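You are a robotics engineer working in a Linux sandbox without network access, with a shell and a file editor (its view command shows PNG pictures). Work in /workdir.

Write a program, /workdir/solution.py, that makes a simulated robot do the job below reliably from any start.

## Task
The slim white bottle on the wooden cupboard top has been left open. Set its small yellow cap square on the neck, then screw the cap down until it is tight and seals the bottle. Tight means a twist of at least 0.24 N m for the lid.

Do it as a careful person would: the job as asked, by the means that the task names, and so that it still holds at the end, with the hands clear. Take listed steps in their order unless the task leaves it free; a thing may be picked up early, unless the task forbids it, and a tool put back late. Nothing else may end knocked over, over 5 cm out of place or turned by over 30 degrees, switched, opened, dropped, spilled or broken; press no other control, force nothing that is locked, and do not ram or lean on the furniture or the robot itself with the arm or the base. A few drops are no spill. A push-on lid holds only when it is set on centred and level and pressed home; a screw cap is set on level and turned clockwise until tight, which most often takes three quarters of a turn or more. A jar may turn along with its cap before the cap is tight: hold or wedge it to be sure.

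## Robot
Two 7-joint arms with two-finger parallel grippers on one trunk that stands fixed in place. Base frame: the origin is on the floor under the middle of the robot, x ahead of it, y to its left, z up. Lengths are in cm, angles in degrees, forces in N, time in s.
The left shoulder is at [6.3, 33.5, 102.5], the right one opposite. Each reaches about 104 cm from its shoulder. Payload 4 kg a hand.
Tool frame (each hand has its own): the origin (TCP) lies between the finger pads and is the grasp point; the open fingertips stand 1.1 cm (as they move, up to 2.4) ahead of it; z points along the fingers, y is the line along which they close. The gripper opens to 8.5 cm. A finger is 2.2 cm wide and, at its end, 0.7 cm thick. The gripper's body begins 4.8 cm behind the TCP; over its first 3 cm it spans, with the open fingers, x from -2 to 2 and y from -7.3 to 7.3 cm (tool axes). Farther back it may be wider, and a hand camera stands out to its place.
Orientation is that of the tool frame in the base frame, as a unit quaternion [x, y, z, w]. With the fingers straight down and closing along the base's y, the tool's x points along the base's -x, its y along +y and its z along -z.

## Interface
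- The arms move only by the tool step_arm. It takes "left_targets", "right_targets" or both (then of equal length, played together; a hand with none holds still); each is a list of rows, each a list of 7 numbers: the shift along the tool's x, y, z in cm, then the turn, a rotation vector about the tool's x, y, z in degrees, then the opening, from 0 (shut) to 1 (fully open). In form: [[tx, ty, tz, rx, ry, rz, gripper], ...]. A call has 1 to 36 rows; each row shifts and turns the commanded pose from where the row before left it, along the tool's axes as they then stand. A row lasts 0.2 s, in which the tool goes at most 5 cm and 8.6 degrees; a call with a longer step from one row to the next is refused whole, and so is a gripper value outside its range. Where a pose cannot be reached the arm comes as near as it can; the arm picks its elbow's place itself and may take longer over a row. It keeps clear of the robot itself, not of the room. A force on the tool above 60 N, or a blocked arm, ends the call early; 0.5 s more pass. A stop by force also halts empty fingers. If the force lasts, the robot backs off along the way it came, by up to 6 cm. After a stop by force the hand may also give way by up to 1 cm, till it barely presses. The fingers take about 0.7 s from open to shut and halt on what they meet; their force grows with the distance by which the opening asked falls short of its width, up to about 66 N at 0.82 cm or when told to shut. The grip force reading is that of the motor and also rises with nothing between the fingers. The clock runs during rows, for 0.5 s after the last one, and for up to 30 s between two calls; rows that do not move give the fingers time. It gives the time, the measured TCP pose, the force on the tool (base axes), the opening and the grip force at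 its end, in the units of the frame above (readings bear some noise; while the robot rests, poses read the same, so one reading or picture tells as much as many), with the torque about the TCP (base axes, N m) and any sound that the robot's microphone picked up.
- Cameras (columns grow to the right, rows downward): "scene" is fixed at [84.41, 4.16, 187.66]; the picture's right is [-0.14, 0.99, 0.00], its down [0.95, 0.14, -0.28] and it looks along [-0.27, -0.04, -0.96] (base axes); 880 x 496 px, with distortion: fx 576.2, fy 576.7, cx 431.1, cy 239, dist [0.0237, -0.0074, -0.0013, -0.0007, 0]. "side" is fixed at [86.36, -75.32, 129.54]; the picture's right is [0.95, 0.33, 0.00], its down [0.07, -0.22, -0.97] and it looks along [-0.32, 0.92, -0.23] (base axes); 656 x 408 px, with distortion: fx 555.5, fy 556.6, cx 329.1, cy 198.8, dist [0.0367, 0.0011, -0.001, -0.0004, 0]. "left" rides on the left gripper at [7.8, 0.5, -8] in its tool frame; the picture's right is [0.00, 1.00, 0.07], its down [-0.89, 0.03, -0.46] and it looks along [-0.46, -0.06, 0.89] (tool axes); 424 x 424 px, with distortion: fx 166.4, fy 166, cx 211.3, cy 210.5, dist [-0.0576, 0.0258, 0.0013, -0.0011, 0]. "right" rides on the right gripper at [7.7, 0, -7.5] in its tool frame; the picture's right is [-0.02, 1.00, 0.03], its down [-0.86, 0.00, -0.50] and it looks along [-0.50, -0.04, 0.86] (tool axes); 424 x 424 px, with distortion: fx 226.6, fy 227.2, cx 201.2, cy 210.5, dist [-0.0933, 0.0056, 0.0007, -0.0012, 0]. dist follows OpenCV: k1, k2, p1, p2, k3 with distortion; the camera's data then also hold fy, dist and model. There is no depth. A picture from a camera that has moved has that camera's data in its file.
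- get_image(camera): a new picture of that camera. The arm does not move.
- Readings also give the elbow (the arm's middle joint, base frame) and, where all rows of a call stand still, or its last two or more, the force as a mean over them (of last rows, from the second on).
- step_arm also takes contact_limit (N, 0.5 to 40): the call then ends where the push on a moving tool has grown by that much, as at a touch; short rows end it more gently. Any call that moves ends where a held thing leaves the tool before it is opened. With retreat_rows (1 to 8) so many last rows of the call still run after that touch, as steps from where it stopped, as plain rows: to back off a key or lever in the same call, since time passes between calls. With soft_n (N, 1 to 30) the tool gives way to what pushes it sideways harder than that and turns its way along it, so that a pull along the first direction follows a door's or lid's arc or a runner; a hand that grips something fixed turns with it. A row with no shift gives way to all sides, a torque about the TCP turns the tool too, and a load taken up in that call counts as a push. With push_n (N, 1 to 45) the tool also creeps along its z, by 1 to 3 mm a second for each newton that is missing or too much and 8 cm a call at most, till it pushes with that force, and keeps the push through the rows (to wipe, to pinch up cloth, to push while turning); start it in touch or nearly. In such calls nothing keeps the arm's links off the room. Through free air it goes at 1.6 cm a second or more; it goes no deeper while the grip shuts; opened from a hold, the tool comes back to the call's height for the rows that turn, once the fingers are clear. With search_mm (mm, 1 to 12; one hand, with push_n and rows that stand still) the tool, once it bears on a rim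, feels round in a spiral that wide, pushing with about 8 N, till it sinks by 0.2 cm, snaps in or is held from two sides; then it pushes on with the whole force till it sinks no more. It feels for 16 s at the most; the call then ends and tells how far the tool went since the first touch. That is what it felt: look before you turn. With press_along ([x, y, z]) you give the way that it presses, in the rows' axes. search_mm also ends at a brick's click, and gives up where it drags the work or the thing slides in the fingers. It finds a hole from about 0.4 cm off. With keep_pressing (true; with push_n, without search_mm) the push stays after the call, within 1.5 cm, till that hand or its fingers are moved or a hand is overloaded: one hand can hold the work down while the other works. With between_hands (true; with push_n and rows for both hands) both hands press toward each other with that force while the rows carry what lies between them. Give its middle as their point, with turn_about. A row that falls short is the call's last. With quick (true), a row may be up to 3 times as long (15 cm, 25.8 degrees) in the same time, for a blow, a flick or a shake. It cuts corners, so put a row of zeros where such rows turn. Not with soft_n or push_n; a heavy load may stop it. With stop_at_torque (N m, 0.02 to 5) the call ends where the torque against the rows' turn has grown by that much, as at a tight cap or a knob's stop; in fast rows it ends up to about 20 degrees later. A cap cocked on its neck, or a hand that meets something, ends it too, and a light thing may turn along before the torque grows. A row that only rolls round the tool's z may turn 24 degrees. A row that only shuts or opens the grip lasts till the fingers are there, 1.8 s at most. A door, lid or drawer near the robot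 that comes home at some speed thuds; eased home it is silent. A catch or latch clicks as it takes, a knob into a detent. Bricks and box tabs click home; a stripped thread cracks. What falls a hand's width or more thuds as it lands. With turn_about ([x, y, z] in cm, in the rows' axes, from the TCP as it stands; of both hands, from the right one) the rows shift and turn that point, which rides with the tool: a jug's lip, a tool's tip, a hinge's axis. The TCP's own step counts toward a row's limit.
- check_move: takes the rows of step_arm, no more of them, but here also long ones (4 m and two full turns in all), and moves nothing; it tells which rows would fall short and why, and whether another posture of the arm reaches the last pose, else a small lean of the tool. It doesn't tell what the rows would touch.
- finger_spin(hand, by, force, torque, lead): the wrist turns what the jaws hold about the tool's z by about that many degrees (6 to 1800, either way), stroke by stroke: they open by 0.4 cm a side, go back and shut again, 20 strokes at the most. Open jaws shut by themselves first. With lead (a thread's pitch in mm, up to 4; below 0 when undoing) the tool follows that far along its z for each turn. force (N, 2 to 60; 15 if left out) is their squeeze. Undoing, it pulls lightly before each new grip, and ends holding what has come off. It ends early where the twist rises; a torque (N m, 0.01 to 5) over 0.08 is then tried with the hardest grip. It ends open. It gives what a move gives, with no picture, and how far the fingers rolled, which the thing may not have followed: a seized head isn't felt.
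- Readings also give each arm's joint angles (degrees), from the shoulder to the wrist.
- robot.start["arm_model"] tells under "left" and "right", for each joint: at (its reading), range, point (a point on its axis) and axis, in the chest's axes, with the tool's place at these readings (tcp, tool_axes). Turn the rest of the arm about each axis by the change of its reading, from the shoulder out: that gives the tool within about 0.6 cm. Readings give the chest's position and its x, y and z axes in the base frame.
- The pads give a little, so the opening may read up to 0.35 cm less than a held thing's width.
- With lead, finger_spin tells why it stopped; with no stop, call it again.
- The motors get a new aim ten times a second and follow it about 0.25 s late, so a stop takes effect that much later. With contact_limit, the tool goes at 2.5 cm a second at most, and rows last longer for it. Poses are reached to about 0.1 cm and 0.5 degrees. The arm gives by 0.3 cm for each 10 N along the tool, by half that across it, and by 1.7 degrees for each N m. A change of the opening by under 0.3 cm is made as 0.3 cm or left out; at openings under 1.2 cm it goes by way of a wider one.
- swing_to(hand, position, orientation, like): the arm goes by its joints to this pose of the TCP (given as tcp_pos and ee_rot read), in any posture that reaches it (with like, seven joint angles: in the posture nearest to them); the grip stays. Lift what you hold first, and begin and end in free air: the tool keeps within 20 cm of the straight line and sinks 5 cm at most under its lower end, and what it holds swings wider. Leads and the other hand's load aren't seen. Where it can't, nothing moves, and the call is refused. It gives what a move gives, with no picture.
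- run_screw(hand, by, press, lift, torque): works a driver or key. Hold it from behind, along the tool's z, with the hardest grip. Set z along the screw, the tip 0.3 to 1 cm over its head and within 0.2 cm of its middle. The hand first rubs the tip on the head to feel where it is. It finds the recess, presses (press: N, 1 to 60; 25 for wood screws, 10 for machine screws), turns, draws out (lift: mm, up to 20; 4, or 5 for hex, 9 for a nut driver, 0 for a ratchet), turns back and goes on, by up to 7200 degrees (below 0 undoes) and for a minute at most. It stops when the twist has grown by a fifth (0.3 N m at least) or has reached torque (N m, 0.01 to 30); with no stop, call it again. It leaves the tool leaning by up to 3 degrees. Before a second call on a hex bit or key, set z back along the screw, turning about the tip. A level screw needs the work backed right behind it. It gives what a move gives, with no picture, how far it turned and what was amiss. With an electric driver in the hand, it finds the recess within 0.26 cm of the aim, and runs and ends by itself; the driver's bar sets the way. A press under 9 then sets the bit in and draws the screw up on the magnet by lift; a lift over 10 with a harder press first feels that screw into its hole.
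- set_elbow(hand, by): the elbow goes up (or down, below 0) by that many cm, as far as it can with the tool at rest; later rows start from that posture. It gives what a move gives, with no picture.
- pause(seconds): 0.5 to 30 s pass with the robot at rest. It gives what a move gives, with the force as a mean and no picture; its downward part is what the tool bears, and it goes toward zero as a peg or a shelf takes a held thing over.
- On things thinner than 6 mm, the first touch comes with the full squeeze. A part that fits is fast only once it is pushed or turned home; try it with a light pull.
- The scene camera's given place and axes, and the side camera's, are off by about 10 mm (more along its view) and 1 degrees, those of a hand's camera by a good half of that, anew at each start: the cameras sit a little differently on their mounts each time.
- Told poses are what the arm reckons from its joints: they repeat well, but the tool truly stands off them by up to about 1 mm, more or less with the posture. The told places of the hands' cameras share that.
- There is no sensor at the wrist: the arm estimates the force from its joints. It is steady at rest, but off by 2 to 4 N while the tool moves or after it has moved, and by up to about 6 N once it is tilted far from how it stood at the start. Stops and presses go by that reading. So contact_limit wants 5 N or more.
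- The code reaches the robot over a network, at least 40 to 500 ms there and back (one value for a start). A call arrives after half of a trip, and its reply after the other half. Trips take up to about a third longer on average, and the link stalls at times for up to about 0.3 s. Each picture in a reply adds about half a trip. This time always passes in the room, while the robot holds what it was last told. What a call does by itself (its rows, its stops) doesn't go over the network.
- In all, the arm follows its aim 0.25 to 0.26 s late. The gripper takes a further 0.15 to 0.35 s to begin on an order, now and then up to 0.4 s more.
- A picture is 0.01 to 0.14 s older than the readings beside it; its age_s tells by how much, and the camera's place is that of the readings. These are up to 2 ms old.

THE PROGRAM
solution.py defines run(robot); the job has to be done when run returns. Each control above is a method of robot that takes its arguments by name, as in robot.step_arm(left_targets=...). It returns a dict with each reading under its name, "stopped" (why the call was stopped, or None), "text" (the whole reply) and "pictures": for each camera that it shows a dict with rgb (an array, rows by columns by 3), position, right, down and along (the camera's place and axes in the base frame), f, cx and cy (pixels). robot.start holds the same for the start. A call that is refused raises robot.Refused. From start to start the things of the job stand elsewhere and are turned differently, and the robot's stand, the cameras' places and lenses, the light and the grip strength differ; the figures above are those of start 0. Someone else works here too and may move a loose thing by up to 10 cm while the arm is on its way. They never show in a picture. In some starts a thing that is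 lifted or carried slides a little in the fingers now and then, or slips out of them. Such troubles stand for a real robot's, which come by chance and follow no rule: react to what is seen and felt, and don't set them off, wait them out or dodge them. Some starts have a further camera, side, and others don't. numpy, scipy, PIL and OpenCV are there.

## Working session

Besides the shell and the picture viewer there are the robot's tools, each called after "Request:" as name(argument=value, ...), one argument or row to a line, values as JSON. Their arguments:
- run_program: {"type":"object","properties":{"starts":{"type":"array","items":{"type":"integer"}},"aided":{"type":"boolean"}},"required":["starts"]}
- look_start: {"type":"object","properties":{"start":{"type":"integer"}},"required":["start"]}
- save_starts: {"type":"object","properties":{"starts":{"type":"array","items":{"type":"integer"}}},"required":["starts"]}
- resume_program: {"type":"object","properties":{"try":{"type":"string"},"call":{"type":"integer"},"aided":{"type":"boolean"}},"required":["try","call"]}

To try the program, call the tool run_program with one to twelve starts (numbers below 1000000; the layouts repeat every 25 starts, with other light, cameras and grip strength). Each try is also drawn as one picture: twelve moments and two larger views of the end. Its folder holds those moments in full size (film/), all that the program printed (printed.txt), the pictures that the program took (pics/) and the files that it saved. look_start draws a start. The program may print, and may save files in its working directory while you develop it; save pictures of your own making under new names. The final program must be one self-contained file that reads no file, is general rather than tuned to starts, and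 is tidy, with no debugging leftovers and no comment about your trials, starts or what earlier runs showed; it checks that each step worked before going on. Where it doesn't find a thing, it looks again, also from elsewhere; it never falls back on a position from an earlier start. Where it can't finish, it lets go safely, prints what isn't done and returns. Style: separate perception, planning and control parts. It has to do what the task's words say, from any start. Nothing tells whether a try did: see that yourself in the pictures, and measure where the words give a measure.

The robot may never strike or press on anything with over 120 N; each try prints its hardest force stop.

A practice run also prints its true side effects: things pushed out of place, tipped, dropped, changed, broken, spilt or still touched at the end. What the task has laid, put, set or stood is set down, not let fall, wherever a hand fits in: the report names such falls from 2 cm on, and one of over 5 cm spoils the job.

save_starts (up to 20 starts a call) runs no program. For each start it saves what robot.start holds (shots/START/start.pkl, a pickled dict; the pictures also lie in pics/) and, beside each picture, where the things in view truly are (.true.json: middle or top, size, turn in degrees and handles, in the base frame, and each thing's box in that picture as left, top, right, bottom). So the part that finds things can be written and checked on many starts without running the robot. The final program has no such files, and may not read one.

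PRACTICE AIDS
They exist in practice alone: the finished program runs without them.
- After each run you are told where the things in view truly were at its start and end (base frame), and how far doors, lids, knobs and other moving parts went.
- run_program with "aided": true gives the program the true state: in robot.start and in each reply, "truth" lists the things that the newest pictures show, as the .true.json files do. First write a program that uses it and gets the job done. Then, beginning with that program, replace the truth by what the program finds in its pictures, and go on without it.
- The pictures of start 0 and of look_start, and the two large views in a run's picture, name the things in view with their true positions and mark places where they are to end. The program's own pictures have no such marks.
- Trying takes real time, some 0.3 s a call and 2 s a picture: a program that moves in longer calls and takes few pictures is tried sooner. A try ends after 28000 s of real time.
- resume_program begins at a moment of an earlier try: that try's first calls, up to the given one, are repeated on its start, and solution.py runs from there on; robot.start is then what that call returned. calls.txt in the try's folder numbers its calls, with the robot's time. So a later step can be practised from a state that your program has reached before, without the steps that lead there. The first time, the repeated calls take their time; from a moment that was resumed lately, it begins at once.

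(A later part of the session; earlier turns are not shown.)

View /tmp/o.png

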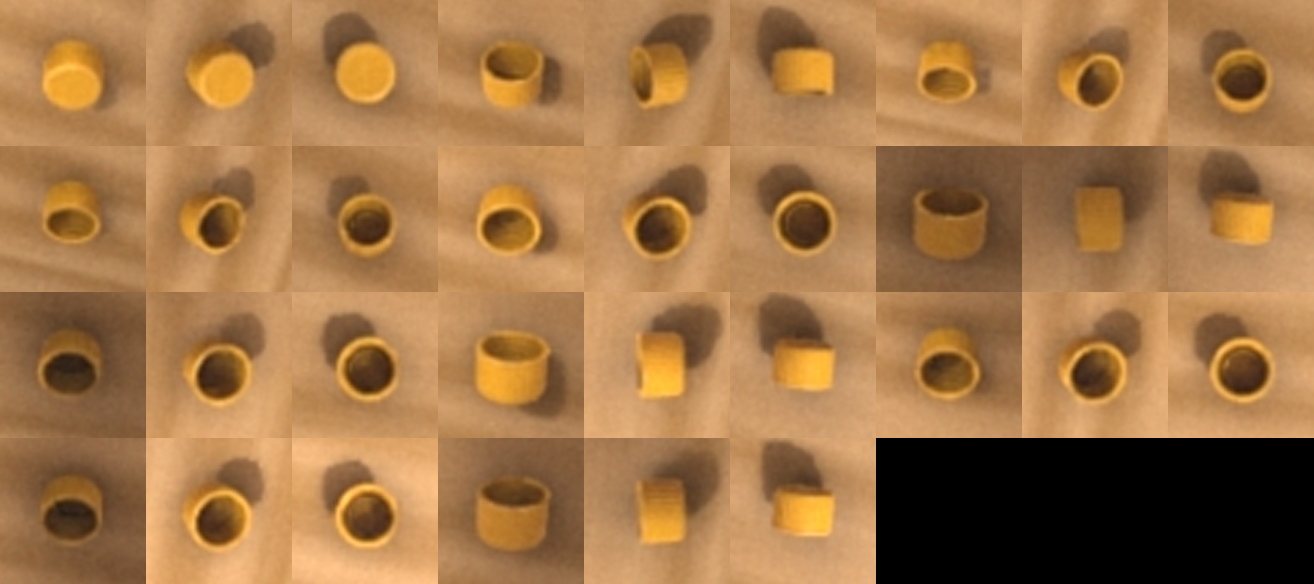

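```bash
cd /workdir && cat src/0_head.py src/1_perception.py
```

```text
"""Set the yellow cap on the open white bottle and screw it tight.

The left hand takes the bottle from the side, stands it where the right hand can work on it from
above, and holds it. The right hand fetches the cap, seats it on the neck and turns it until both
arms feel the twist. Then the bottle goes back to its place.

Lengths are in cm, angles in degrees, forces in N, twists in N m; places are in the base frame.
"""
import itertools
from dataclasses import dataclass

import cv2
import numpy as np
from scipy import ndimage
from scipy.optimize import least_squares
from scipy.spatial import cKDTree
from scipy.spatial.transform import Rotation

CAP_RADIUS, CAP_HEIGHT = 1.4, 1.8
BOTTLE_RADIUS, BOTTLE_HEIGHT, NECK_RADIUS = 2.4, 12.5, 1.05
FULL_OPENING = 8.5
UP = np.array([0.0, 0.0, 1.0])


class Setback(Exception):
    """A step did not work out; it may be tried again."""


class Failure(Exception):
    """The job cannot be finished."""


# ------------------------------------------------------------------------------------------------
# Geometry
# ------------------------------------------------------------------------------------------------

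def rotation(vector):
    return Rotation.from_rotvec(vector, degrees=True).as_matrix()


def turn_between(start, goal):
    """The shortest rotation vector that takes one direction into the other."""
    return Rotation.align_vectors([goal], [start])[0].as_rotvec(degrees=True)


def tool_axes(heading, lean, roll=0.0):
    """Tool axes with the fingers leaning from straight down toward a compass heading.

    With roll 0 the hand's camera is on the underside, with roll 180 on top.
    """
    return Rotation.from_euler("ZYZ", [heading, 180 - lean, roll], degrees=True).as_matrix()


def heading_of(vector):
    return np.degrees(np.arctan2(vector[1], vector[0]))


def wrapped(angle):
    return (angle + 180) % 360 - 180


def level_direction(heading):
    return np.array([np.cos(np.radians(heading)), np.sin(np.radians(heading)), 0.0])


def level_distance(a, b):
    return np.linalg.norm((a - b)[..., :2], axis=-1)


def at_height(point, height):
    return np.array([point[0], point[1], height])


def unit(vectors):
    return vectors / (np.linalg.norm(vectors, axis=-1, keepdims=True) + 1e-9)


def lattice(*axes):
    return np.stack(np.meshgrid(*axes, indexing="ij"), -1).reshape(-1, len(axes)).astype(float)


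def fingertip_reach(opening):
    """How far the fingertips stand ahead of the TCP: they advance as the linkage closes."""
    return np.sqrt(5.715 ** 2 - (opening / 2 - 0.56) ** 2) - 3.264


def revolve(profile):
    """Corners of a round body about z, from (radius, height) pairs."""
    angles = np.linspace(0, 2 * np.pi, 36, endpoint=False)
    return np.array([[r * np.cos(a), r * np.sin(a), h] for r, h in profile for a in angles])


def meeting_point(origins, directions):
    """The point nearest to some rays, and its distance from the farthest of them."""
    across = [np.eye(3) - np.outer(d, d) / (d @ d) for d in directions]
    point = np.linalg.lstsq(sum(across), sum(a @ o for a, o in zip(across, origins)), rcond=None)[0]
    return point, max(np.linalg.norm(a @ (point - o)) for a, o in zip(across, origins))


# ------------------------------------------------------------------------------------------------
# Perception
# ------------------------------------------------------------------------------------------------

CAP_SHAPE = revolve([(CAP_RADIUS, -CAP_HEIGHT / 2), (CAP_RADIUS - 0.03, CAP_HEIGHT / 2 - 0.2),
                     (CAP_RADIUS - 0.2, CAP_HEIGHT / 2)])
BODY_SHAPE = revolve([(2.2, 0.0), (BOTTLE_RADIUS, 0.5), (BOTTLE_RADIUS, 8.8), (2.1, 9.6),
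                      (NECK_RADIUS, 11.2)])
NECK_SHAPE = revolve([(NECK_RADIUS, 11.2), (NECK_RADIUS, BOTTLE_HEIGHT)])
MOUTH_SHAPE = revolve([(NECK_RADIUS, BOTTLE_HEIGHT)])
SEARCH_X, SEARCH_Y, SEARCH_Z = (46.0, 104.0), (-45.0, 45.0), (84.0, 98.0)


@dataclass
class Cap:
    """The cap's middle, and the direction from there to its closed end."""
    middle: np.ndarray
    axis: np.ndarray

    @property
    def upright(self):
        return self.axis[2] > 0.7


@dataclass
class Worktop:
    """The cupboard top. Its front edge is x = a + b y, its right end y = a + b x, for pairs (a, b)."""
    height: float
    front: np.ndarray
    end: np.ndarray
    clutter: np.ndarray = None

    def depth_of(self, points):
        return points[..., 0] - self.front[0] - self.front[1] * points[..., 1]

    def inset_of(self, points):
        return points[..., 1] - self.end[0] - self.end[1] * points[..., 0]


def lies_on_side(axis):
    return abs(axis[2]) < 0.7


def rest_height(axis):
    return CAP_RADIUS if lies_on_side(axis) else CAP_HEIGHT / 2


def along(shape, axis):
    return shape @ rotation(turn_between(UP, axis)).T


class View:
    """A picture from a hand's camera, with the camera's corrected place and axes."""

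    def __init__(self, picture, position, axes):
        self.picture, self.position, self.axes = picture, position, axes
        self.rgb = cv2.GaussianBlur(np.asarray(picture["rgb"], np.float32), (0, 0), 0.7)
        self.focal = np.array([picture["f"], picture.get("fy", picture["f"])])
        self.centre = np.array([picture["cx"], picture["cy"]])
        self.distortion = np.array(picture.get("dist", np.zeros(5)), float)
        self.clear = np.pad(np.ones(np.subtract(self.rgb.shape[:2], 2), np.float32), 1)

    def cover(self, parts):
        """Mark what some convex parts hide."""
        for part in parts:
            cv2.fillConvexPoly(self.clear, cv2.convexHull(self.project(part).round().astype(np.int32)), 0)

    def project(self, points):
        local = (points - self.position) @ self.axes
        depth = np.maximum(local[..., 2], 1e-2)
        x, y = np.clip(local[..., 0] / depth, -5, 5), np.clip(local[..., 1] / depth, -5, 5)
        k1, k2, p1, p2, k3 = self.distortion
        r2 = np.minimum(x * x + y * y, 2.5)
        gain = 1 + r2 * (k1 + r2 * (k2 + r2 * k3))
        u = x * gain + 2 * p1 * x * y + p2 * (r2 + 2 * x * x)
        v = y * gain + 2 * p2 * x * y + p1 * (r2 + 2 * y * y)
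        return np.stack([u, v], -1) * self.focal + self.centre

    def read(self, image, points):
        """The image's values where the points appear; zero where they are out of sight."""
        return sample(image * self.clear, self.project(points))

    def shows(self, points):
        return self.read(1, points) > 0.5

    def colours(self):
        """Warm (red and green) and blue levels of each pixel, as multiples of the wood's."""
        warm, blue = self.rgb[..., :2].mean(axis=2) + 4, self.rgb[..., 2] + 4
        spots = lattice(np.arange(56, 95), np.arange(-25, 30), [np.mean(SEARCH_Z)])
        warms, blues = self.read(warm, spots), self.read(blue, spots)
        excess = warms - blues
        wood = excess > 0.5 * np.percentile(excess[excess > 0], 90) if np.any(excess > 0) else None
        if wood is None:
            return warm / warm.mean(), blue / blue.mean()
        level = np.median(warms[wood])
        return warm / level, blue / (level * np.median(blues[wood] / warms[wood]))

    def tones(self):
        """Brightness and hue, in which any two things are likely to differ."""
        warm, blue = np.log(np.add(self.colours(), 0.2))
        return np.dstack([warm, 2 * (warm - blue)])

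    def yellowness(self):
        """Zero on the wood, lit or shaded; above zero on the cap, just below on other things."""
        warm, blue = self.colours()
        return np.maximum((warm - blue) / (warm + 0.15), -0.1)

    def cap_tones(self):
        """Yellowness and brightness by the light round about, which leaves edges where they are."""
        warm, blue = self.colours()
        light = cv2.GaussianBlur(warm, (0, 0), 6) + 0.1
        return np.dstack([np.maximum((warm - blue) / light, -0.1), 0.5 * warm / light])

    def paleness(self):
        """From 0 on the wood to 1 on things that are neither wood-coloured nor dark."""
        warm, blue = self.colours()
        return np.clip((blue / warm - 1.1) / 0.5, 0, 1) * np.clip((blue - 0.7) / 0.3, 0, 1)


def sample(image, pixels):
    if image.ndim == 3:
        return np.stack([sample(channel, pixels) for channel in cv2.split(image)], -1)
    return ndimage.map_coordinates(image, [pixels[..., 1], pixels[..., 0]], order=1, mode="nearest")


def contrast(image, pixels, steps):
    """How much a grey image falls across some pixels, or how much a coloured one changes there."""
    fall = sample(image, pixels - steps) - sample(image, pixels + steps)
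    return np.linalg.norm(fall, axis=-1) if image.ndim == 3 else fall


def outline(view, corners, count=80):
    """Even stations round a convex body's outline, as mixes of its corners, and their normals."""
    pixels = view.project(corners)
    first = cv2.convexHull(pixels.astype(np.float32), returnPoints=False).ravel()
    second = np.roll(first, -1)
    sides = pixels[second] - pixels[first]
    lengths = np.linalg.norm(sides, axis=1) + 1e-9
    ends = np.cumsum(lengths)
    stations = (np.arange(count) + 0.5) / count * ends[-1]
    side = np.searchsorted(ends, stations)
    share = (ends[side] - stations) / lengths[side]
    mix = np.zeros((count, len(corners)))
    mix[np.arange(count), first[side]] += share
    mix[np.arange(count), second[side]] += 1 - share
    return mix, sides[side][:, ::-1] * [1, -1] / lengths[side, None]


def find_edges(image, pixels, normals, reach):
    """Where the contrast peaks along each normal, and how strong it is there."""
    offsets = np.arange(-reach, reach + 0.01, 0.25)
    profile = contrast(image, pixels[:, None] + offsets[:, None] * normals[:, None], normals[:, None])
    best, strength = profile.argmax(axis=1), profile.max(axis=1)
    weight = np.maximum(profile - 0.6 * strength[:, None], 0)
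    weight *= np.abs(offsets - offsets[best, None]) <= 1.5
    shift = (weight * offsets).sum(axis=1) / (weight.sum(axis=1) + 1e-9)
    strength[(best == 0) | (best == len(offsets) - 1)] = 0
    return pixels + shift[:, None] * normals, strength


def fit_outline(layers, shape, guess, spread, search, bare=None):
    """Fit a body's outline to the edges in some images.

    layers holds (view, image) pairs; the body stands out there by a contrast of about 1.
    shape(parameters) gives the corners of its convex parts; the first three parameters shift it.
    spread is how far each parameter is likely off the guess, search how far to shift at first.
    bare(points) tells which points of the guessed body nothing is in the way of.
    Returns the parameters and the share of the outline that lies on an edge.
    """
    def trace(parameters):
        traces, parts = [], shape(parameters)
        for (view, image), (index, part) in itertools.product(layers, enumerate(parts)):
            mix, normals = outline(view, part)
            keep = view.shows(mix @ part)
            for other in parts if index else []:
                hull = cv2.convexHull(view.project(other).astype(np.float32))
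                keep &= [cv2.pointPolygonTest(hull, pixel, True) < 0.3 for pixel in view.project(mix @ part)]
            if bare is not None:
                keep &= bare(mix @ shape(guess)[index])
            traces.append((view, image, index, mix[keep], normals[keep]))
        return traces

    def misses(parameters, traces, edges):
        """In pixels. The last parameter is by how much all edges lie outside the outline."""
        parts = shape(parameters[:-1])
        return np.concatenate([((view.project(mix @ parts[index]) - edge) * normals).sum(axis=1)
                               for (view, _, index, mix, normals), edge in zip(traces, edges)]) + parameters[-1]

    def softened(miss, scale):
        return np.sign(miss) * np.sqrt(np.log1p((miss / scale) ** 2))

    guess = np.asarray(guess, float)
    shifts = lattice(*(np.linspace(-s, s, 17 if s else 1) for s in search))
    score = -0.5 * ((shifts / np.maximum(search, 1e-6)) ** 2).sum(axis=1)
    for view, image, index, mix, normals in trace(guess):
        pixels = view.project(mix @ shape(guess)[index] + shifts[:, None])
        score += np.clip(contrast(image, pixels, 2 * normals), -0.5, 0.5).sum(axis=1)
    expected, spread = np.append(guess, 0), np.append(spread, 0.5)
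    parameters = expected.copy()
    parameters[:3] += shifts[np.argmax(score)]

    for reach in (6, 4, 3, 3):
        traces, parts = trace(parameters[:-1]), shape(parameters[:-1])
        edges, strengths = zip(*(find_edges(image, view.project(mix @ parts[index]), normals, reach)
                                 for view, image, index, mix, normals in traces))
        trust = np.clip((np.concatenate(strengths) - 0.06) / 0.1, 0, 1)
        parameters = parameters + least_squares(
            lambda change: np.append(0.6 * trust * softened(misses(parameters + change, traces, edges), reach / 4),
                                     (parameters + change - expected) / spread),
            np.zeros(len(parameters))).x
    on_edge = (np.abs(misses(parameters, traces, edges)) < 1) & (trust > 0.3)
    return parameters[:-1], on_edge.sum() / max(len(on_edge), 1)


def pad_shape(opening, side):
    """Corners of one finger's pad, in the tool frame."""
    tip, arc = fingertip_reach(opening), np.radians([0, 30, 60, 90])
    rim = [*zip(0.63 + 0.45 * np.sin(arc), 0.45 - 0.45 * np.cos(arc)), (1.08, 3.6)]
    return np.array([[sign * x, side * (opening / 2 + depth), tip - back]
                     for x, back in rim for sign in (-1, 1) for depth in (0, 0.67)])


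def gripper_parts(opening):
    """The convex parts of the gripper that stand in its own camera's view, in the tool frame."""
    half, tip = opening / 2, fingertip_reach(opening)
    finger = [(1.1, half, tip), (1.1, half + 0.9, tip), (1.1, half, tip - 4), (1.4, half + 1.9, tip - 3.4)]
    links = [(2, half, tip - 4), (2, half + 1.6, tip - 3.8), (1.6, half + 3.2, tip - 5.2), (2, 0.6, -7),
             (2, 0.6, -10), (2, half + 3.2, -10)]
    palm = [(2, -1, -4.8), (2, 4, -4.8), (3.8, -1, -9), (3.8, 4, -9)]
    return [np.array([(sign * x, side * y, z) for x, y, z in part for sign in (-1, 1)])
            for part in (finger, links, palm) for side in (-1, 1)]


def find_mount_error(views, opening):
    """The turn and shift that put a camera where it sees its own open fingers from.

    The views are given in the tool frame, and so is the result.
    """
    def stands_free(points):
        return fingertip_reach(opening) - points[:, 2] < np.where(points[:, 0] > 0, 0.9, 3.0)

    pads, eye = [pad_shape(opening, side) for side in (-1, 1)], views[0].position
    layers = [(view, (view.rgb[..., 2] - 2 * view.rgb[..., 0]) / 120) for view in views]
    error, support = fit_outline(
        layers, lambda p: [(pad + p[:3] - eye) @ rotation(p[3:]) + eye for pad in pads],
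        np.zeros(6), [0.6] * 3 + [0.3] * 3, [1.7] * 3, stands_free)
    if support < 0.4:
        raise Setback("a hand's camera does not show the fingers clearly")
    return rotation(error[3:]), -error[:3]


def spot_cap(view, table):
    """Roughly where a cap-sized yellow patch lies on the top, or None."""
    spots = lattice(np.arange(*SEARCH_X, 0.4), np.arange(*SEARCH_Y, 0.4), [table + 1.1])
    yellow, sight = view.yellowness(), unit(spots - view.position)
    down = unit(np.cross(sight, view.axes[:, 0]))
    right = np.cross(down, sight)

    def ring(radius):
        return np.sort([view.read(yellow, spots + radius * (np.cos(a) * right + np.sin(a) * down))
                        for a in np.radians(range(0, 360, 45))], axis=0)

    likeness = ring(0.6).mean(axis=0) - np.maximum(ring(2.4)[-2], 0)
    return spots[np.argmax(likeness)] if likeness.max() > 0.17 else None


def fit_cap(view, table, spot, axis):
    """A cap that rests on the top near a spot, and the share of its outline that is seen."""
    sight, corners = spot - view.position, along(CAP_SHAPE, axis)
    middle = view.position + sight * (table + rest_height(axis) - view.position[2]) / sight[2]
    fit, support = fit_outline([(view, view.cap_tones())], lambda p: [corners @ rotation(p[3] * UP).T + p[:3]],
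                               np.append(middle, 0), [1.5, 1.5, 0.001, 20], [1.6, 1.6, 0])
    return Cap(fit[:3], rotation(fit[3] * UP) @ axis), support


def find_cap(view, table, axis):
    """The cap where it rests on the top, about along a known axis; or None."""
    spot = spot_cap(view, table)
    if spot is None:
        return None
    cap, support = fit_cap(view, table, spot, axis)
    return cap if support > 0.55 else None


def closedness(view, cap):
    """Evidence that the cap's axis points to its closed end: the open end is dark within its rim."""
    facing = unit(view.position - cap.middle) @ cap.axis
    warm, end = view.colours()[0], np.sign(facing) * CAP_HEIGHT / 2

    def brightness(radii):
        return view.read(warm, along(revolve([(radius, end) for radius in radii]), cap.axis) + cap.middle)

    evenness = np.percentile(brightness([0.3, 0.55, 0.8]), 25) / (np.median(brightness([1.2])) + 1e-9)
    return facing * np.clip(evenness - 0.8, -0.15, 0.15)


def find_cap_lie(views, table):
    """The cap as it rests on the top, on either end or on its side; or None."""
    sightings = [(view, spot) for view in views if (spot := spot_cap(view, table)) is not None]
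    if len(sightings) < 2:
        return None
    sightings.sort(key=lambda sighting: unit(sighting[0].position - sighting[1])[2])
    steep, spot = sightings[-1]
    sideways, _ = max((fit_cap(steep, table, spot, level_direction(heading)) for heading in range(0, 180, 30)),
                      key=lambda fit: fit[1])
    fits = max(([fit_cap(view, table, spot, axis) for view, spot in sightings] for axis in (UP, sideways.axis)),
               key=lambda fits: sum(support for _, support in fits))
    cap, support = fits[-1]
    evidence = sum(closedness(view, fit) for (view, _), (fit, _) in zip(sightings, fits))
    return Cap(cap.middle, cap.axis if evidence > 0 else -cap.axis) if support > 0.5 else None


def shows_cap_on(view, foot):
    """Whether the view is yellow where a cap on the bottle would be."""
    return np.median(view.read(view.yellowness(), revolve([(0.6, BOTTLE_HEIGHT + 0.8)]) + foot)) > 0.15


def measure_cap(views, guess, hinge):
    """The cap, held or on the neck, near a guess from which it may have tipped about hinge."""
    corners = along(CAP_SHAPE, guess.axis)
    fits = [fit_outline([(view, view.cap_tones()[..., 0])],
                        lambda p: [corners @ rotation(hinge * p[3]).T + p[:3]],
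                        np.append(guess.middle, 0), [0.3, 0.3, 0.3, 5], [0.8] * 3) for view in views]
    middle, miss = meeting_point([view.position for view in views],
                                 [fit[:3] - view.position for view, (fit, _) in zip(views, fits)])
    if miss > 0.3 or min(support for _, support in fits) < 0.25:
        raise Setback("the cap is not seen where it should be")
    return Cap(middle, rotation(hinge * fits[0][0][3]) @ guess.axis)


def measure_mouth(views, guess):
    """The middle of the held bottle's mouth, from the mouth's rim, the neck and the shoulder."""
    parts = [part - BOTTLE_HEIGHT * UP for part in (MOUTH_SHAPE, NECK_SHAPE, BODY_SHAPE)]
    fits = [fit_outline([(view, view.tones())], lambda p: [part + p for part in parts], guess,
                        [0.5] * 3, [1.0] * 3, lambda points: points[:, 2] > guess[2] - 3.3) for view in views]
    middle, miss = meeting_point([view.position for view in views],
                                 [fit - view.position for view, (fit, _) in zip(views, fits)])
    if miss > 0.3 or min(support for _, support in fits) < 0.25:
        raise Setback("the bottle's mouth is not seen where it should be")
    return middle


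def bottle_likeness(view, feet):
    """How much a view looks like a slim pale upright body at each place, up to 1."""
    pale = 2 * view.paleness() - 1
    sideways = unit(np.cross(feet - view.position, UP))
    nearer = np.cross(sideways, UP)

    def band(side, heights=(1.5, 4, 6.5, 9)):
        return np.mean([view.read(pale, feet + side * sideways + h * UP) for h in heights], axis=0)

    body = np.minimum(band(-1.3) - band(-3.5), band(1.3) - band(3.5))
    foot = view.read(pale, feet + 1.2 * nearer + 0.5 * UP) - view.read(pale, feet + 4.2 * nearer)
    neck = band(0, (10.5, 11.5)) - (band(-2.8, (12,)) + band(2.8, (12,)) + band(0, (15.5,))) / 3
    return 0.3 * body + 0.1 * foot + 0.1 * neck


def fit_bottle(views, guess, search):
    """The middle of the bottle's foot, if the bottle stands near the guess; else None."""
    layers = [(view, view.tones()) for view in views]
    for _ in range(2):
        foot, support = fit_outline(layers, lambda p: [BODY_SHAPE + p, NECK_SHAPE + p], guess, search, search)
        if level_distance(foot, guess) < 1.2:
            break
        guess = at_height(foot, guess[2])
    return foot if support > 0.45 and all(shows_bottle(view, foot) for view in views) else None


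def shows_bottle(view, foot):
    """Whether the view is whiter than wood where the bottle's shoulder should be."""
    warm, blue = view.colours()
    return np.median(view.read(blue / warm, revolve([(1.3, 8), (1.3, 9), (1.3, 10)]) + foot)) > 1.18


def find_bottle(views):
    """The middle of the standing bottle's foot, where two or more views agree on it; else None."""
    feet = lattice(np.arange(*SEARCH_X), np.arange(*SEARCH_Y), np.arange(*SEARCH_Z))
    likeness = np.array([bottle_likeness(view, feet) for view in views])
    best = np.argmax(likeness.sum(axis=0) + 2 * np.sort(likeness, axis=0)[-2])
    witnesses = [view for view, score in zip(views, likeness[:, best]) if score > 0.35]
    return fit_bottle(witnesses, feet[best], [1.5, 1.5, 1.5]) if len(witnesses) > 1 else None


def find_front_edge(views, table):
    """The line along which the wood ends and the cupboard's painted front begins."""
    lines = lattice(np.arange(40, 66, 0.25), np.arange(-0.25, 0.25, 0.01))
    ys = np.arange(-25.0, 35.0, 2.0)
    points = np.stack(np.broadcast_arrays(lines[:, :1] + lines[:, 1:] * ys, ys, table - 1.8), -1)
    step, score = np.array([0.7, 0, 0]), 0
    for view in views:
        pale = view.paleness()
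        score += (view.read(pale, points - step) - view.read(pale, points + step)).mean(axis=1)
    return lines[np.argmax(score)]


def find_right_end(views, bottle, slant):
    """The seam, to the right of the bottle, where the cupboard top meets the next one."""
    lines = lattice(np.arange(SEARCH_Y[0], bottle[1] - 1, 0.25), slant + np.linspace(-0.03, 0.03, 7))
    lines[:, 0] -= lines[:, 1] * bottle[0]
    xs = np.arange(60.0, 95.0, 1.5)
    points = np.stack(np.broadcast_arrays(xs, lines[:, :1] + lines[:, 1:] * xs, bottle[2]), -1)
    score = 0
    for view in views:
        tones = sample(view.tones(), view.project(points + lattice([0], [-0.7, 0, 0.7], [0])[:, None, None]))
        score += np.percentile(np.linalg.norm(np.diff(tones, axis=0), axis=3).sum(axis=0), 30, axis=1)
    return lines[np.argmax(score)] if score.max() > 0.06 * len(views) else np.array([SEARCH_Y[0], 0])


def find_clutter(views, top, bottle):
    """Spots on the top where no view shows bare wood, other than the bottle's own."""
    xs, ys = np.arange(*SEARCH_X), np.arange(*SEARCH_Y)
    spots = lattice(xs, ys, [top.height + 2]).reshape(len(xs), len(ys), 3)
    inside, beyond = top.depth_of(spots) > 2, top.inset_of(spots) < 0
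    bare, other = np.zeros_like(inside), np.zeros_like(inside)
    for view in views:
        warm, blue = view.colours()
        blueness, seen = view.read(blue / warm, spots), inside & view.shows(spots)
        covered = np.zeros_like(seen)
        for board in (seen & beyond, seen & ~beyond):
            covered |= board & (blueness > 1.25 * (np.percentile(blueness[board], 30) if board.sum() > 300 else 1))
        bare |= seen & ~ndimage.binary_dilation(covered)
        unexplained = np.ones_like(warm)
        hull = cv2.convexHull(view.project(revolve([(3.6, -0.9), (3.6, 14.5)]) + bottle).astype(np.int32))
        cv2.fillConvexPoly(unexplained, hull, 0)
        other |= covered & (view.read(unexplained, spots) > 0.5)
    return spots[ndimage.binary_opening(other & ~bare, np.ones((2, 2)))] - 2 * UP


def find_worktop(side_view, top_views, bottle):
    front = find_front_edge(top_views, bottle[2])
    top = Worktop(bottle[2], front, find_right_end(top_views, bottle, -front[1]))
    top.clutter = find_clutter([side_view, *top_views], top, bottle)
    return top
```

```bash
cd /workdir && cat src/2_planning.py
```

```text
# ------------------------------------------------------------------------------------------------
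# Planning
# ------------------------------------------------------------------------------------------------

SHOULDERS = {"left": np.array([6.0, 33.3, 102.5]), "right": np.array([6.0, -33.3, 102.5])}
WRIST_TO_TCP = 31.0
WRIST_RANGE = (27.0, 71.8)
HOLD_HEIGHT, HOLD_LEAN = 7.5, 85.0
BOTTLE_APPROACH = ((8.0, 12.0), (7.0, 5.0), (4.0, 0.5), (0.0, 0.0))
CAP_OPENING, RELEASE_OPENING = 5.2, 4.4
HOVER_GAP = 2.8
CARRY_HEIGHT, TRANSIT_HEIGHT = 18.0, 24.0
PINCH_LEANS = (20, 27, 34, 41)
PUT_HEADING = 5.0
STAND_SLACK = 0.8


@dataclass
class Pose:
    position: np.ndarray
    axes: np.ndarray

    def shifted(self, shift):
        return Pose(self.position + shift, self.axes)

    def backed_to(self, height):
        """The pose drawn back along the fingers until the TCP is at that height."""
        return self.shifted(self.axes[:, 2] * (height - self.position[2]) / self.axes[2, 2])

    def rolled(self, angle):
        return Pose(self.position, self.axes @ rotation([0, 0, angle]))

    def place_of(self, local):
        return self.position + local @ self.axes.T

    def local(self, place):
        return (place - self.position) @ self.axes

    def cap_in_hand(self, cap):
        return Cap(self.local(cap.middle), cap.axis @ self.axes)

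    def cap_in_room(self, held):
        return Cap(self.place_of(held.middle), self.axes @ held.axis)


# Where each hand waits, and its arm's posture there: the left elbow points away from the wall.
READY = {"left": Pose(np.array([64.0, 14.0, 117.0]), tool_axes(-35, 75, 180)),
         "right": Pose(np.array([50.0, -12.0, 128.0]), tool_axes(5, 24))}
POSTURES = {"left": [43, 14, 49, 116, 64, -47, -56], "right": [10, 14, -35, 54, 22, 94, 148]}
LOOKOUTS = [READY["right"],
            Pose(np.array([55.0, -32.0, 126.0]), tool_axes(22, 26, 36)),
            Pose(np.array([60.0, -8.0, 122.0]), tool_axes(5, 26))]


def hand_boxes(opening):
    """Lower and upper corners of the boxes that enclose a hand, in its tool frame."""
    half = opening / 2
    boxes = np.array([(-1.1, 1.1, half + 0.8, -2, fingertip_reach(opening)),  # pads
                      (-2, 2, half + 2.5, -4.5, -1),                          # finger links
                      (-2, 2, max(6.4, half + 3.1), -9, -4.5),                # knuckles
                      (-4.3, 4.3, 4.3, -36, -9),                              # wrist
                      (4, 10.3, 2, -12, -8),                                  # camera
                      (4, 9.4, 4.6, -16.5, -13),                              # sensor head
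                      (-5.6, -3, 2, -12.5, -8)])                              # connector
    return boxes[:, [0, 2, 3]] * [1, -1, 1], boxes[:, [1, 2, 4]]


def hand_balls(pose, opening):
    """A hand as an obstacle: rows of x, y, z and radius."""
    points = [lattice(*(np.linspace(a + 1, b - 1, int((b - a) / 2.5) + 1) for a, b in zip(low, high)))
              for low, high in zip(*hand_boxes(opening))]
    return np.pad(pose.place_of(np.vstack(points)), ((0, 0), (0, 1)), constant_values=1.2)


def holder_balls(hold):
    """The left hand and the bottle in it."""
    sizes = [(h, BOTTLE_RADIUS) for h in (1, 3, 5, 7, 9)] + [(11, 1.6), (12.2, 1.3)]
    bottle = [[*(hold.position + (h - HOLD_HEIGHT) * UP), radius] for h, radius in sizes]
    return np.vstack([bottle, hand_balls(hold, 2 * BOTTLE_RADIUS)])


def clutter_balls(top):
    """Clutter of unknown height, taken to be as tall as a mug."""
    return np.array([[*(spot + h * UP), 0.8] for spot in top.clutter for h in (2, 5.5, 9)]).reshape(-1, 4)


def clearance(pose, opening, balls):
    """The least distance between a hand and some obstacles."""
    balls = balls[level_distance(balls[:, :3], pose.position) < 30]
    low, high = hand_boxes(opening)
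    local = pose.local(balls[:, :3])[:, None]
    gaps = np.linalg.norm(local - np.clip(local, low, high), axis=2) - balls[:, 3:]
    return gaps.min(initial=10.0)


def wrist_of(pose):
    return pose.position - WRIST_TO_TCP * pose.axes[:, 2]


def overreach(side, pose):
    """By how much a pose is too near or too far for that arm."""
    stretch = np.linalg.norm(wrist_of(pose) - SHOULDERS[side])
    return max(WRIST_RANGE[0] - stretch, stretch - WRIST_RANGE[1], 0)


def shortfall(value, wanted):
    return np.maximum(wanted - value, 0)


def easy_hold_heading(foot):
    """The left hand points along its arm when far out, and more across it when near."""
    reach = foot - SHOULDERS["left"]
    return heading_of(reach) - np.interp(np.hypot(*reach[:2]), [65, 90], [20, 8])


def hold_pose(foot, heading=None, back=0.0, rise=0.0):
    """The left hand round the bottle, or so far back from it and above."""
    heading = easy_hold_heading(foot) if heading is None else heading
    return Pose(foot + (HOLD_HEIGHT + rise) * UP - back * level_direction(heading),
                tool_axes(heading, HOLD_LEAN, 180))


def plan_hold_heading(foot, top):
    """The heading from which to take the bottle. The wrist stays inside the shoulder's line."""
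    clutter, easy = clutter_balls(top), easy_hold_heading(foot)

    def cost(heading):
        poses = [hold_pose(foot, heading, *stage) for stage in BOTTLE_APPROACH]
        return abs(heading - easy) + max(100 * overreach("left", pose)
                                         + 30 * shortfall(SHOULDERS["left"][1] + 5, wrist_of(pose)[1])
                                         + 15 * shortfall(clearance(pose, FULL_OPENING, clutter), 2)
                                         for pose in poses)

    heading = min(easy + np.arange(-30, 31, 3), key=cost)
    if overreach("left", hold_pose(foot, heading)) > 1.5:
        raise Failure("the bottle is out of the left hand's reach")
    return heading


def lowest_fingertip(pose, opening):
    """The height of the lowest point of the fingertips, whose corners are rounded."""
    return pose.place_of(np.vstack([pad_shape(opening, side) for side in (-1, 1)]))[:, 2].min()


def pinch_pose(middle, floor, axes):
    """The right hand round the cap, its shut fingertips just above floor."""
    pose = Pose(middle + 0.3 * UP, axes)
    return pose.backed_to(pose.position[2] + floor + 0.3 - lowest_fingertip(pose, 2 * CAP_RADIUS))


def raised(pose, height):
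    """The right hand drawn up from a pose. An upright hand leans outward on the way, to stay in reach."""
    rise = max(height - pose.position[2], 0)
    if pose.axes[2, 2] > -0.99:
        return pose.backed_to(pose.position[2] + rise)
    hinge = level_direction(heading_of(pose.position - SHOULDERS["right"]) - 90)
    return Pose(pose.position + rise * UP, rotation(min(2.5 * rise, 20) * hinge) @ pose.axes)


def plan_carry_height(start, goal, top, hold):
    """The height at which to carry the cap: low, unless the left hand is in the way."""
    first, last = (raised(pose, top.height + CARRY_HEIGHT) for pose in (start, goal))
    obstacles = holder_balls(hold)
    gap = min(clearance(Pose(position, axes), 2 * CAP_RADIUS, obstacles)
              for position in np.linspace(first.position, last.position, 12) for axes in (first.axes, last.axes))
    return top.height + (CARRY_HEIGHT if gap > 1.5 else TRANSIT_HEIGHT)


def seating_heading(hold):
    """The right hand's heading at which both cameras see the cap, from well apart."""
    return heading_of(hold.axes[:, 2]) + 48


def sits_square(cap, mouth):
    """Whether the cap is level and has sunk over the neck."""
    return cap.axis[2] > np.cos(np.radians(9)) and cap.middle[2] - mouth[2] < CAP_HEIGHT / 2 + 0.3


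def settled(axis):
    """The axis of a cap once it has been let go on the top."""
    return unit(axis * ([1, 1, 0] if lies_on_side(axis) else UP))


def turns_left(axis):
    """How many times a cap that is put down like this has to be taken and turned to be upright.

    Rolling a half-leaning hand over turns the cap by a quarter, which stands it upright if its
    closed end faced the hand. Any other cap on its side has to be swivelled first.
    """
    if axis[2] > 0.98:
        return 0
    if abs(axis[2]) > 0.2:
        return np.inf
    return 1 if axis @ level_direction(PUT_HEADING) < -0.9 else 2


def plan_put_axes(cap, axes):
    """Given the tool's axes as it takes a cap: the turns then left, and the axes to put it down with."""
    choices = [tool_axes(PUT_HEADING, lean) for lean in (*PINCH_LEANS, 0)]
    choices += [tool_axes(PUT_HEADING, lean, 180) for lean in (0, 90 - PINCH_LEANS[-1])]
    return min(((turns_left(put @ (cap.axis @ axes)), put) for put in choices), key=lambda choice: choice[0])


def cap_grips(cap):
    """Tool axes that bring the pads flat against the cap, as (cost, axes)."""
    outward = heading_of(cap.middle - SHOULDERS["right"])
    swings, grips = (15, 30, 45, 60, 80), []
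    if lies_on_side(cap.axis):
        swing = (outward - heading_of(cap.axis) + 10) % 180 - 10
        swings, grips = [(swing + 10) % 90 - 10], [(0, tool_axes(outward - swing, 0))]
    return grips + [(0.05 * swing + 0.3 * (lean - PINCH_LEANS[0]), tool_axes(outward - swing, lean))
                    for swing, lean in itertools.product(swings, PINCH_LEANS)]


def cap_pinches(cap, top):
    """The ways to take the cap from the top, as (cost, pose), the cheapest first."""
    clutter, pinches = clutter_balls(top), []
    for cost, axes in cap_grips(cap):
        pose = pinch_pose(cap.middle, top.height, axes)
        if overreach("right", pose) + overreach("right", raised(pose, top.height + TRANSIT_HEIGHT)) == 0:
            cost += 10 * shortfall(clearance(pose, CAP_OPENING, clutter), 2)
            cost += 0 if cap.upright else 12 * plan_put_axes(cap, axes)[0]
            pinches += [(cost, pose)] if cost < np.inf else []
    if not pinches:
        raise Failure("the cap is out of the right hand's reach")
    return sorted(pinches, key=lambda pinch: pinch[0])


def best_pinch(pinches, hold):
    """The best (cost, pose) while the left hand holds the bottle."""
    obstacles, best = holder_balls(hold), (np.inf, None)
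    for cost, pose in pinches:
        if cost >= best[0]:
            break
        gap = min(clearance(raised(pose, pose.position[2] + rise), CAP_OPENING, obstacles) for rise in (0, 5))
        best = min(best, (cost + 25 * shortfall(gap, 3), pose), key=lambda pinch: pinch[0])
    return best


def turning_pinch(cap, floor, axes, put_axes):
    """A pinch that keeps the fingertips off the top both where the cap is taken and where it is put."""
    put_middle = at_height(cap.middle, floor + rest_height(put_axes @ (cap.axis @ axes)))
    middle = max(pinch_pose(cap.middle, floor, axes).local(cap.middle),
                 pinch_pose(put_middle, floor, put_axes).local(put_middle), key=lambda middle: middle[2])
    return Pose(cap.middle - axes @ middle, axes)


def upright_overreach(point):
    return overreach("right", Pose(point, tool_axes(0, 0)))


def suits_screwing(foot, slack=0.0):
    return upright_overreach(foot + (BOTTLE_HEIGHT + 3) * UP) <= slack


def clutter_distance(points, top):
    if len(top.clutter) == 0:
        return np.full(points.shape[:-1], np.inf)
    return cKDTree(top.clutter[:, :2]).query(points[..., :2])[0]


def free_spots(top):
    spots = lattice(np.arange(50, 82), np.arange(-30, 26), [top.height])
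    return spots[(top.depth_of(spots) > 4) & (top.inset_of(spots) > -2)]


def crampedness(spots, top):
    """A cost for being near the top's edges or the things on it."""
    return (0.3 * shortfall(top.depth_of(spots), 12) ** 2 + shortfall(top.inset_of(spots), 6) ** 2
            + 5 * shortfall(clutter_distance(spots, top), 10))


def plan_put(held, axes, top, hold):
    """The pose that puts the held cap down on a free spot, in reach of the upright hand."""
    spots, obstacles = free_spots(top), np.vstack([holder_balls(hold), clutter_balls(top)])
    costs = crampedness(spots, top) + [10 * upright_overreach(spot + [3, 0, 3]) for spot in spots]
    best_cost, best_pose = np.inf, None
    for index in np.argsort(costs):
        if costs[index] >= best_cost:
            break
        pose = Pose(spots[index] + rest_height(axes @ held.axis) * UP - axes @ held.middle, axes)
        cost = costs[index] + 15 * shortfall(clearance(pose, CAP_OPENING, obstacles), 5)
        if cost < best_cost:
            best_cost, best_pose = cost, pose
    return best_pose


def plan_stand(foot, top, cap=None):
    """Where to stand the bottle: in reach for screwing and, if the cap is given, out of its way.

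    Where no spot does both, one that frees the cap is chosen. For a cap that has to be turned
    over, the bottle stands well to the left.
    """
    spots = np.vstack([foot, free_spots(top)])
    costs = 0.5 * level_distance(spots, foot) + crampedness(spots, top)
    if cap is None or cap.upright:
        suited = np.array([suits_screwing(foot, STAND_SLACK), *map(suits_screwing, spots[1:])])
        costs += (1000 if cap is None else 35) * ~suited
    if cap is not None:
        costs += 4 * shortfall(spots[:, 1], max(cap.middle[1] - 3, -np.inf if cap.upright else 13))
    costs[0] -= 3
    clutter, pinches = clutter_balls(top), None if cap is None else cap_pinches(cap, top)
    best_cost, best_spot = np.inf, None
    for index in np.argsort(costs):
        cost, spot = costs[index], spots[index]
        if cost >= best_cost:
            break
        hold = hold_pose(spot)
        cost += 100 * overreach("left", hold) + 15 * shortfall(clearance(hold, FULL_OPENING, clutter), 2)
        if cap is not None:
            cost += best_pinch(pinches, hold)[0] - pinches[0][0]
        if cost < best_cost:
            best_cost, best_spot = cost, spot
    return best_spot


def plan_route(start, goal, top, cap=None):
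    """Places to carry the bottle through, low over the top, round the cap and the clutter."""
    bends = np.vstack([(start + goal) / 2, lattice(np.arange(50, 95, 2), np.arange(-32, 24, 2), [start[2]])])
    shares = np.linspace(0, 1, 20)[:, None, None]
    paths = np.concatenate([start + shares * (bends - start), bends + shares * (goal - bends)])
    costs = (level_distance(bends, start) + level_distance(bends, goal)
             + 10 * shortfall(clutter_distance(paths, top), 9).max(axis=0)
             + 10 * shortfall(np.minimum(top.depth_of(bends), top.inset_of(bends)), 5)
             + 10 * shortfall(97, level_distance(bends, SHOULDERS["left"])))
    if cap is not None:
        costs += 30 * shortfall(level_distance(paths, cap.middle), 6).max(axis=0)
    costs[0] -= 0.1
    best = np.argmin(costs)
    return [bends[best], goal] if best else [goal]
```

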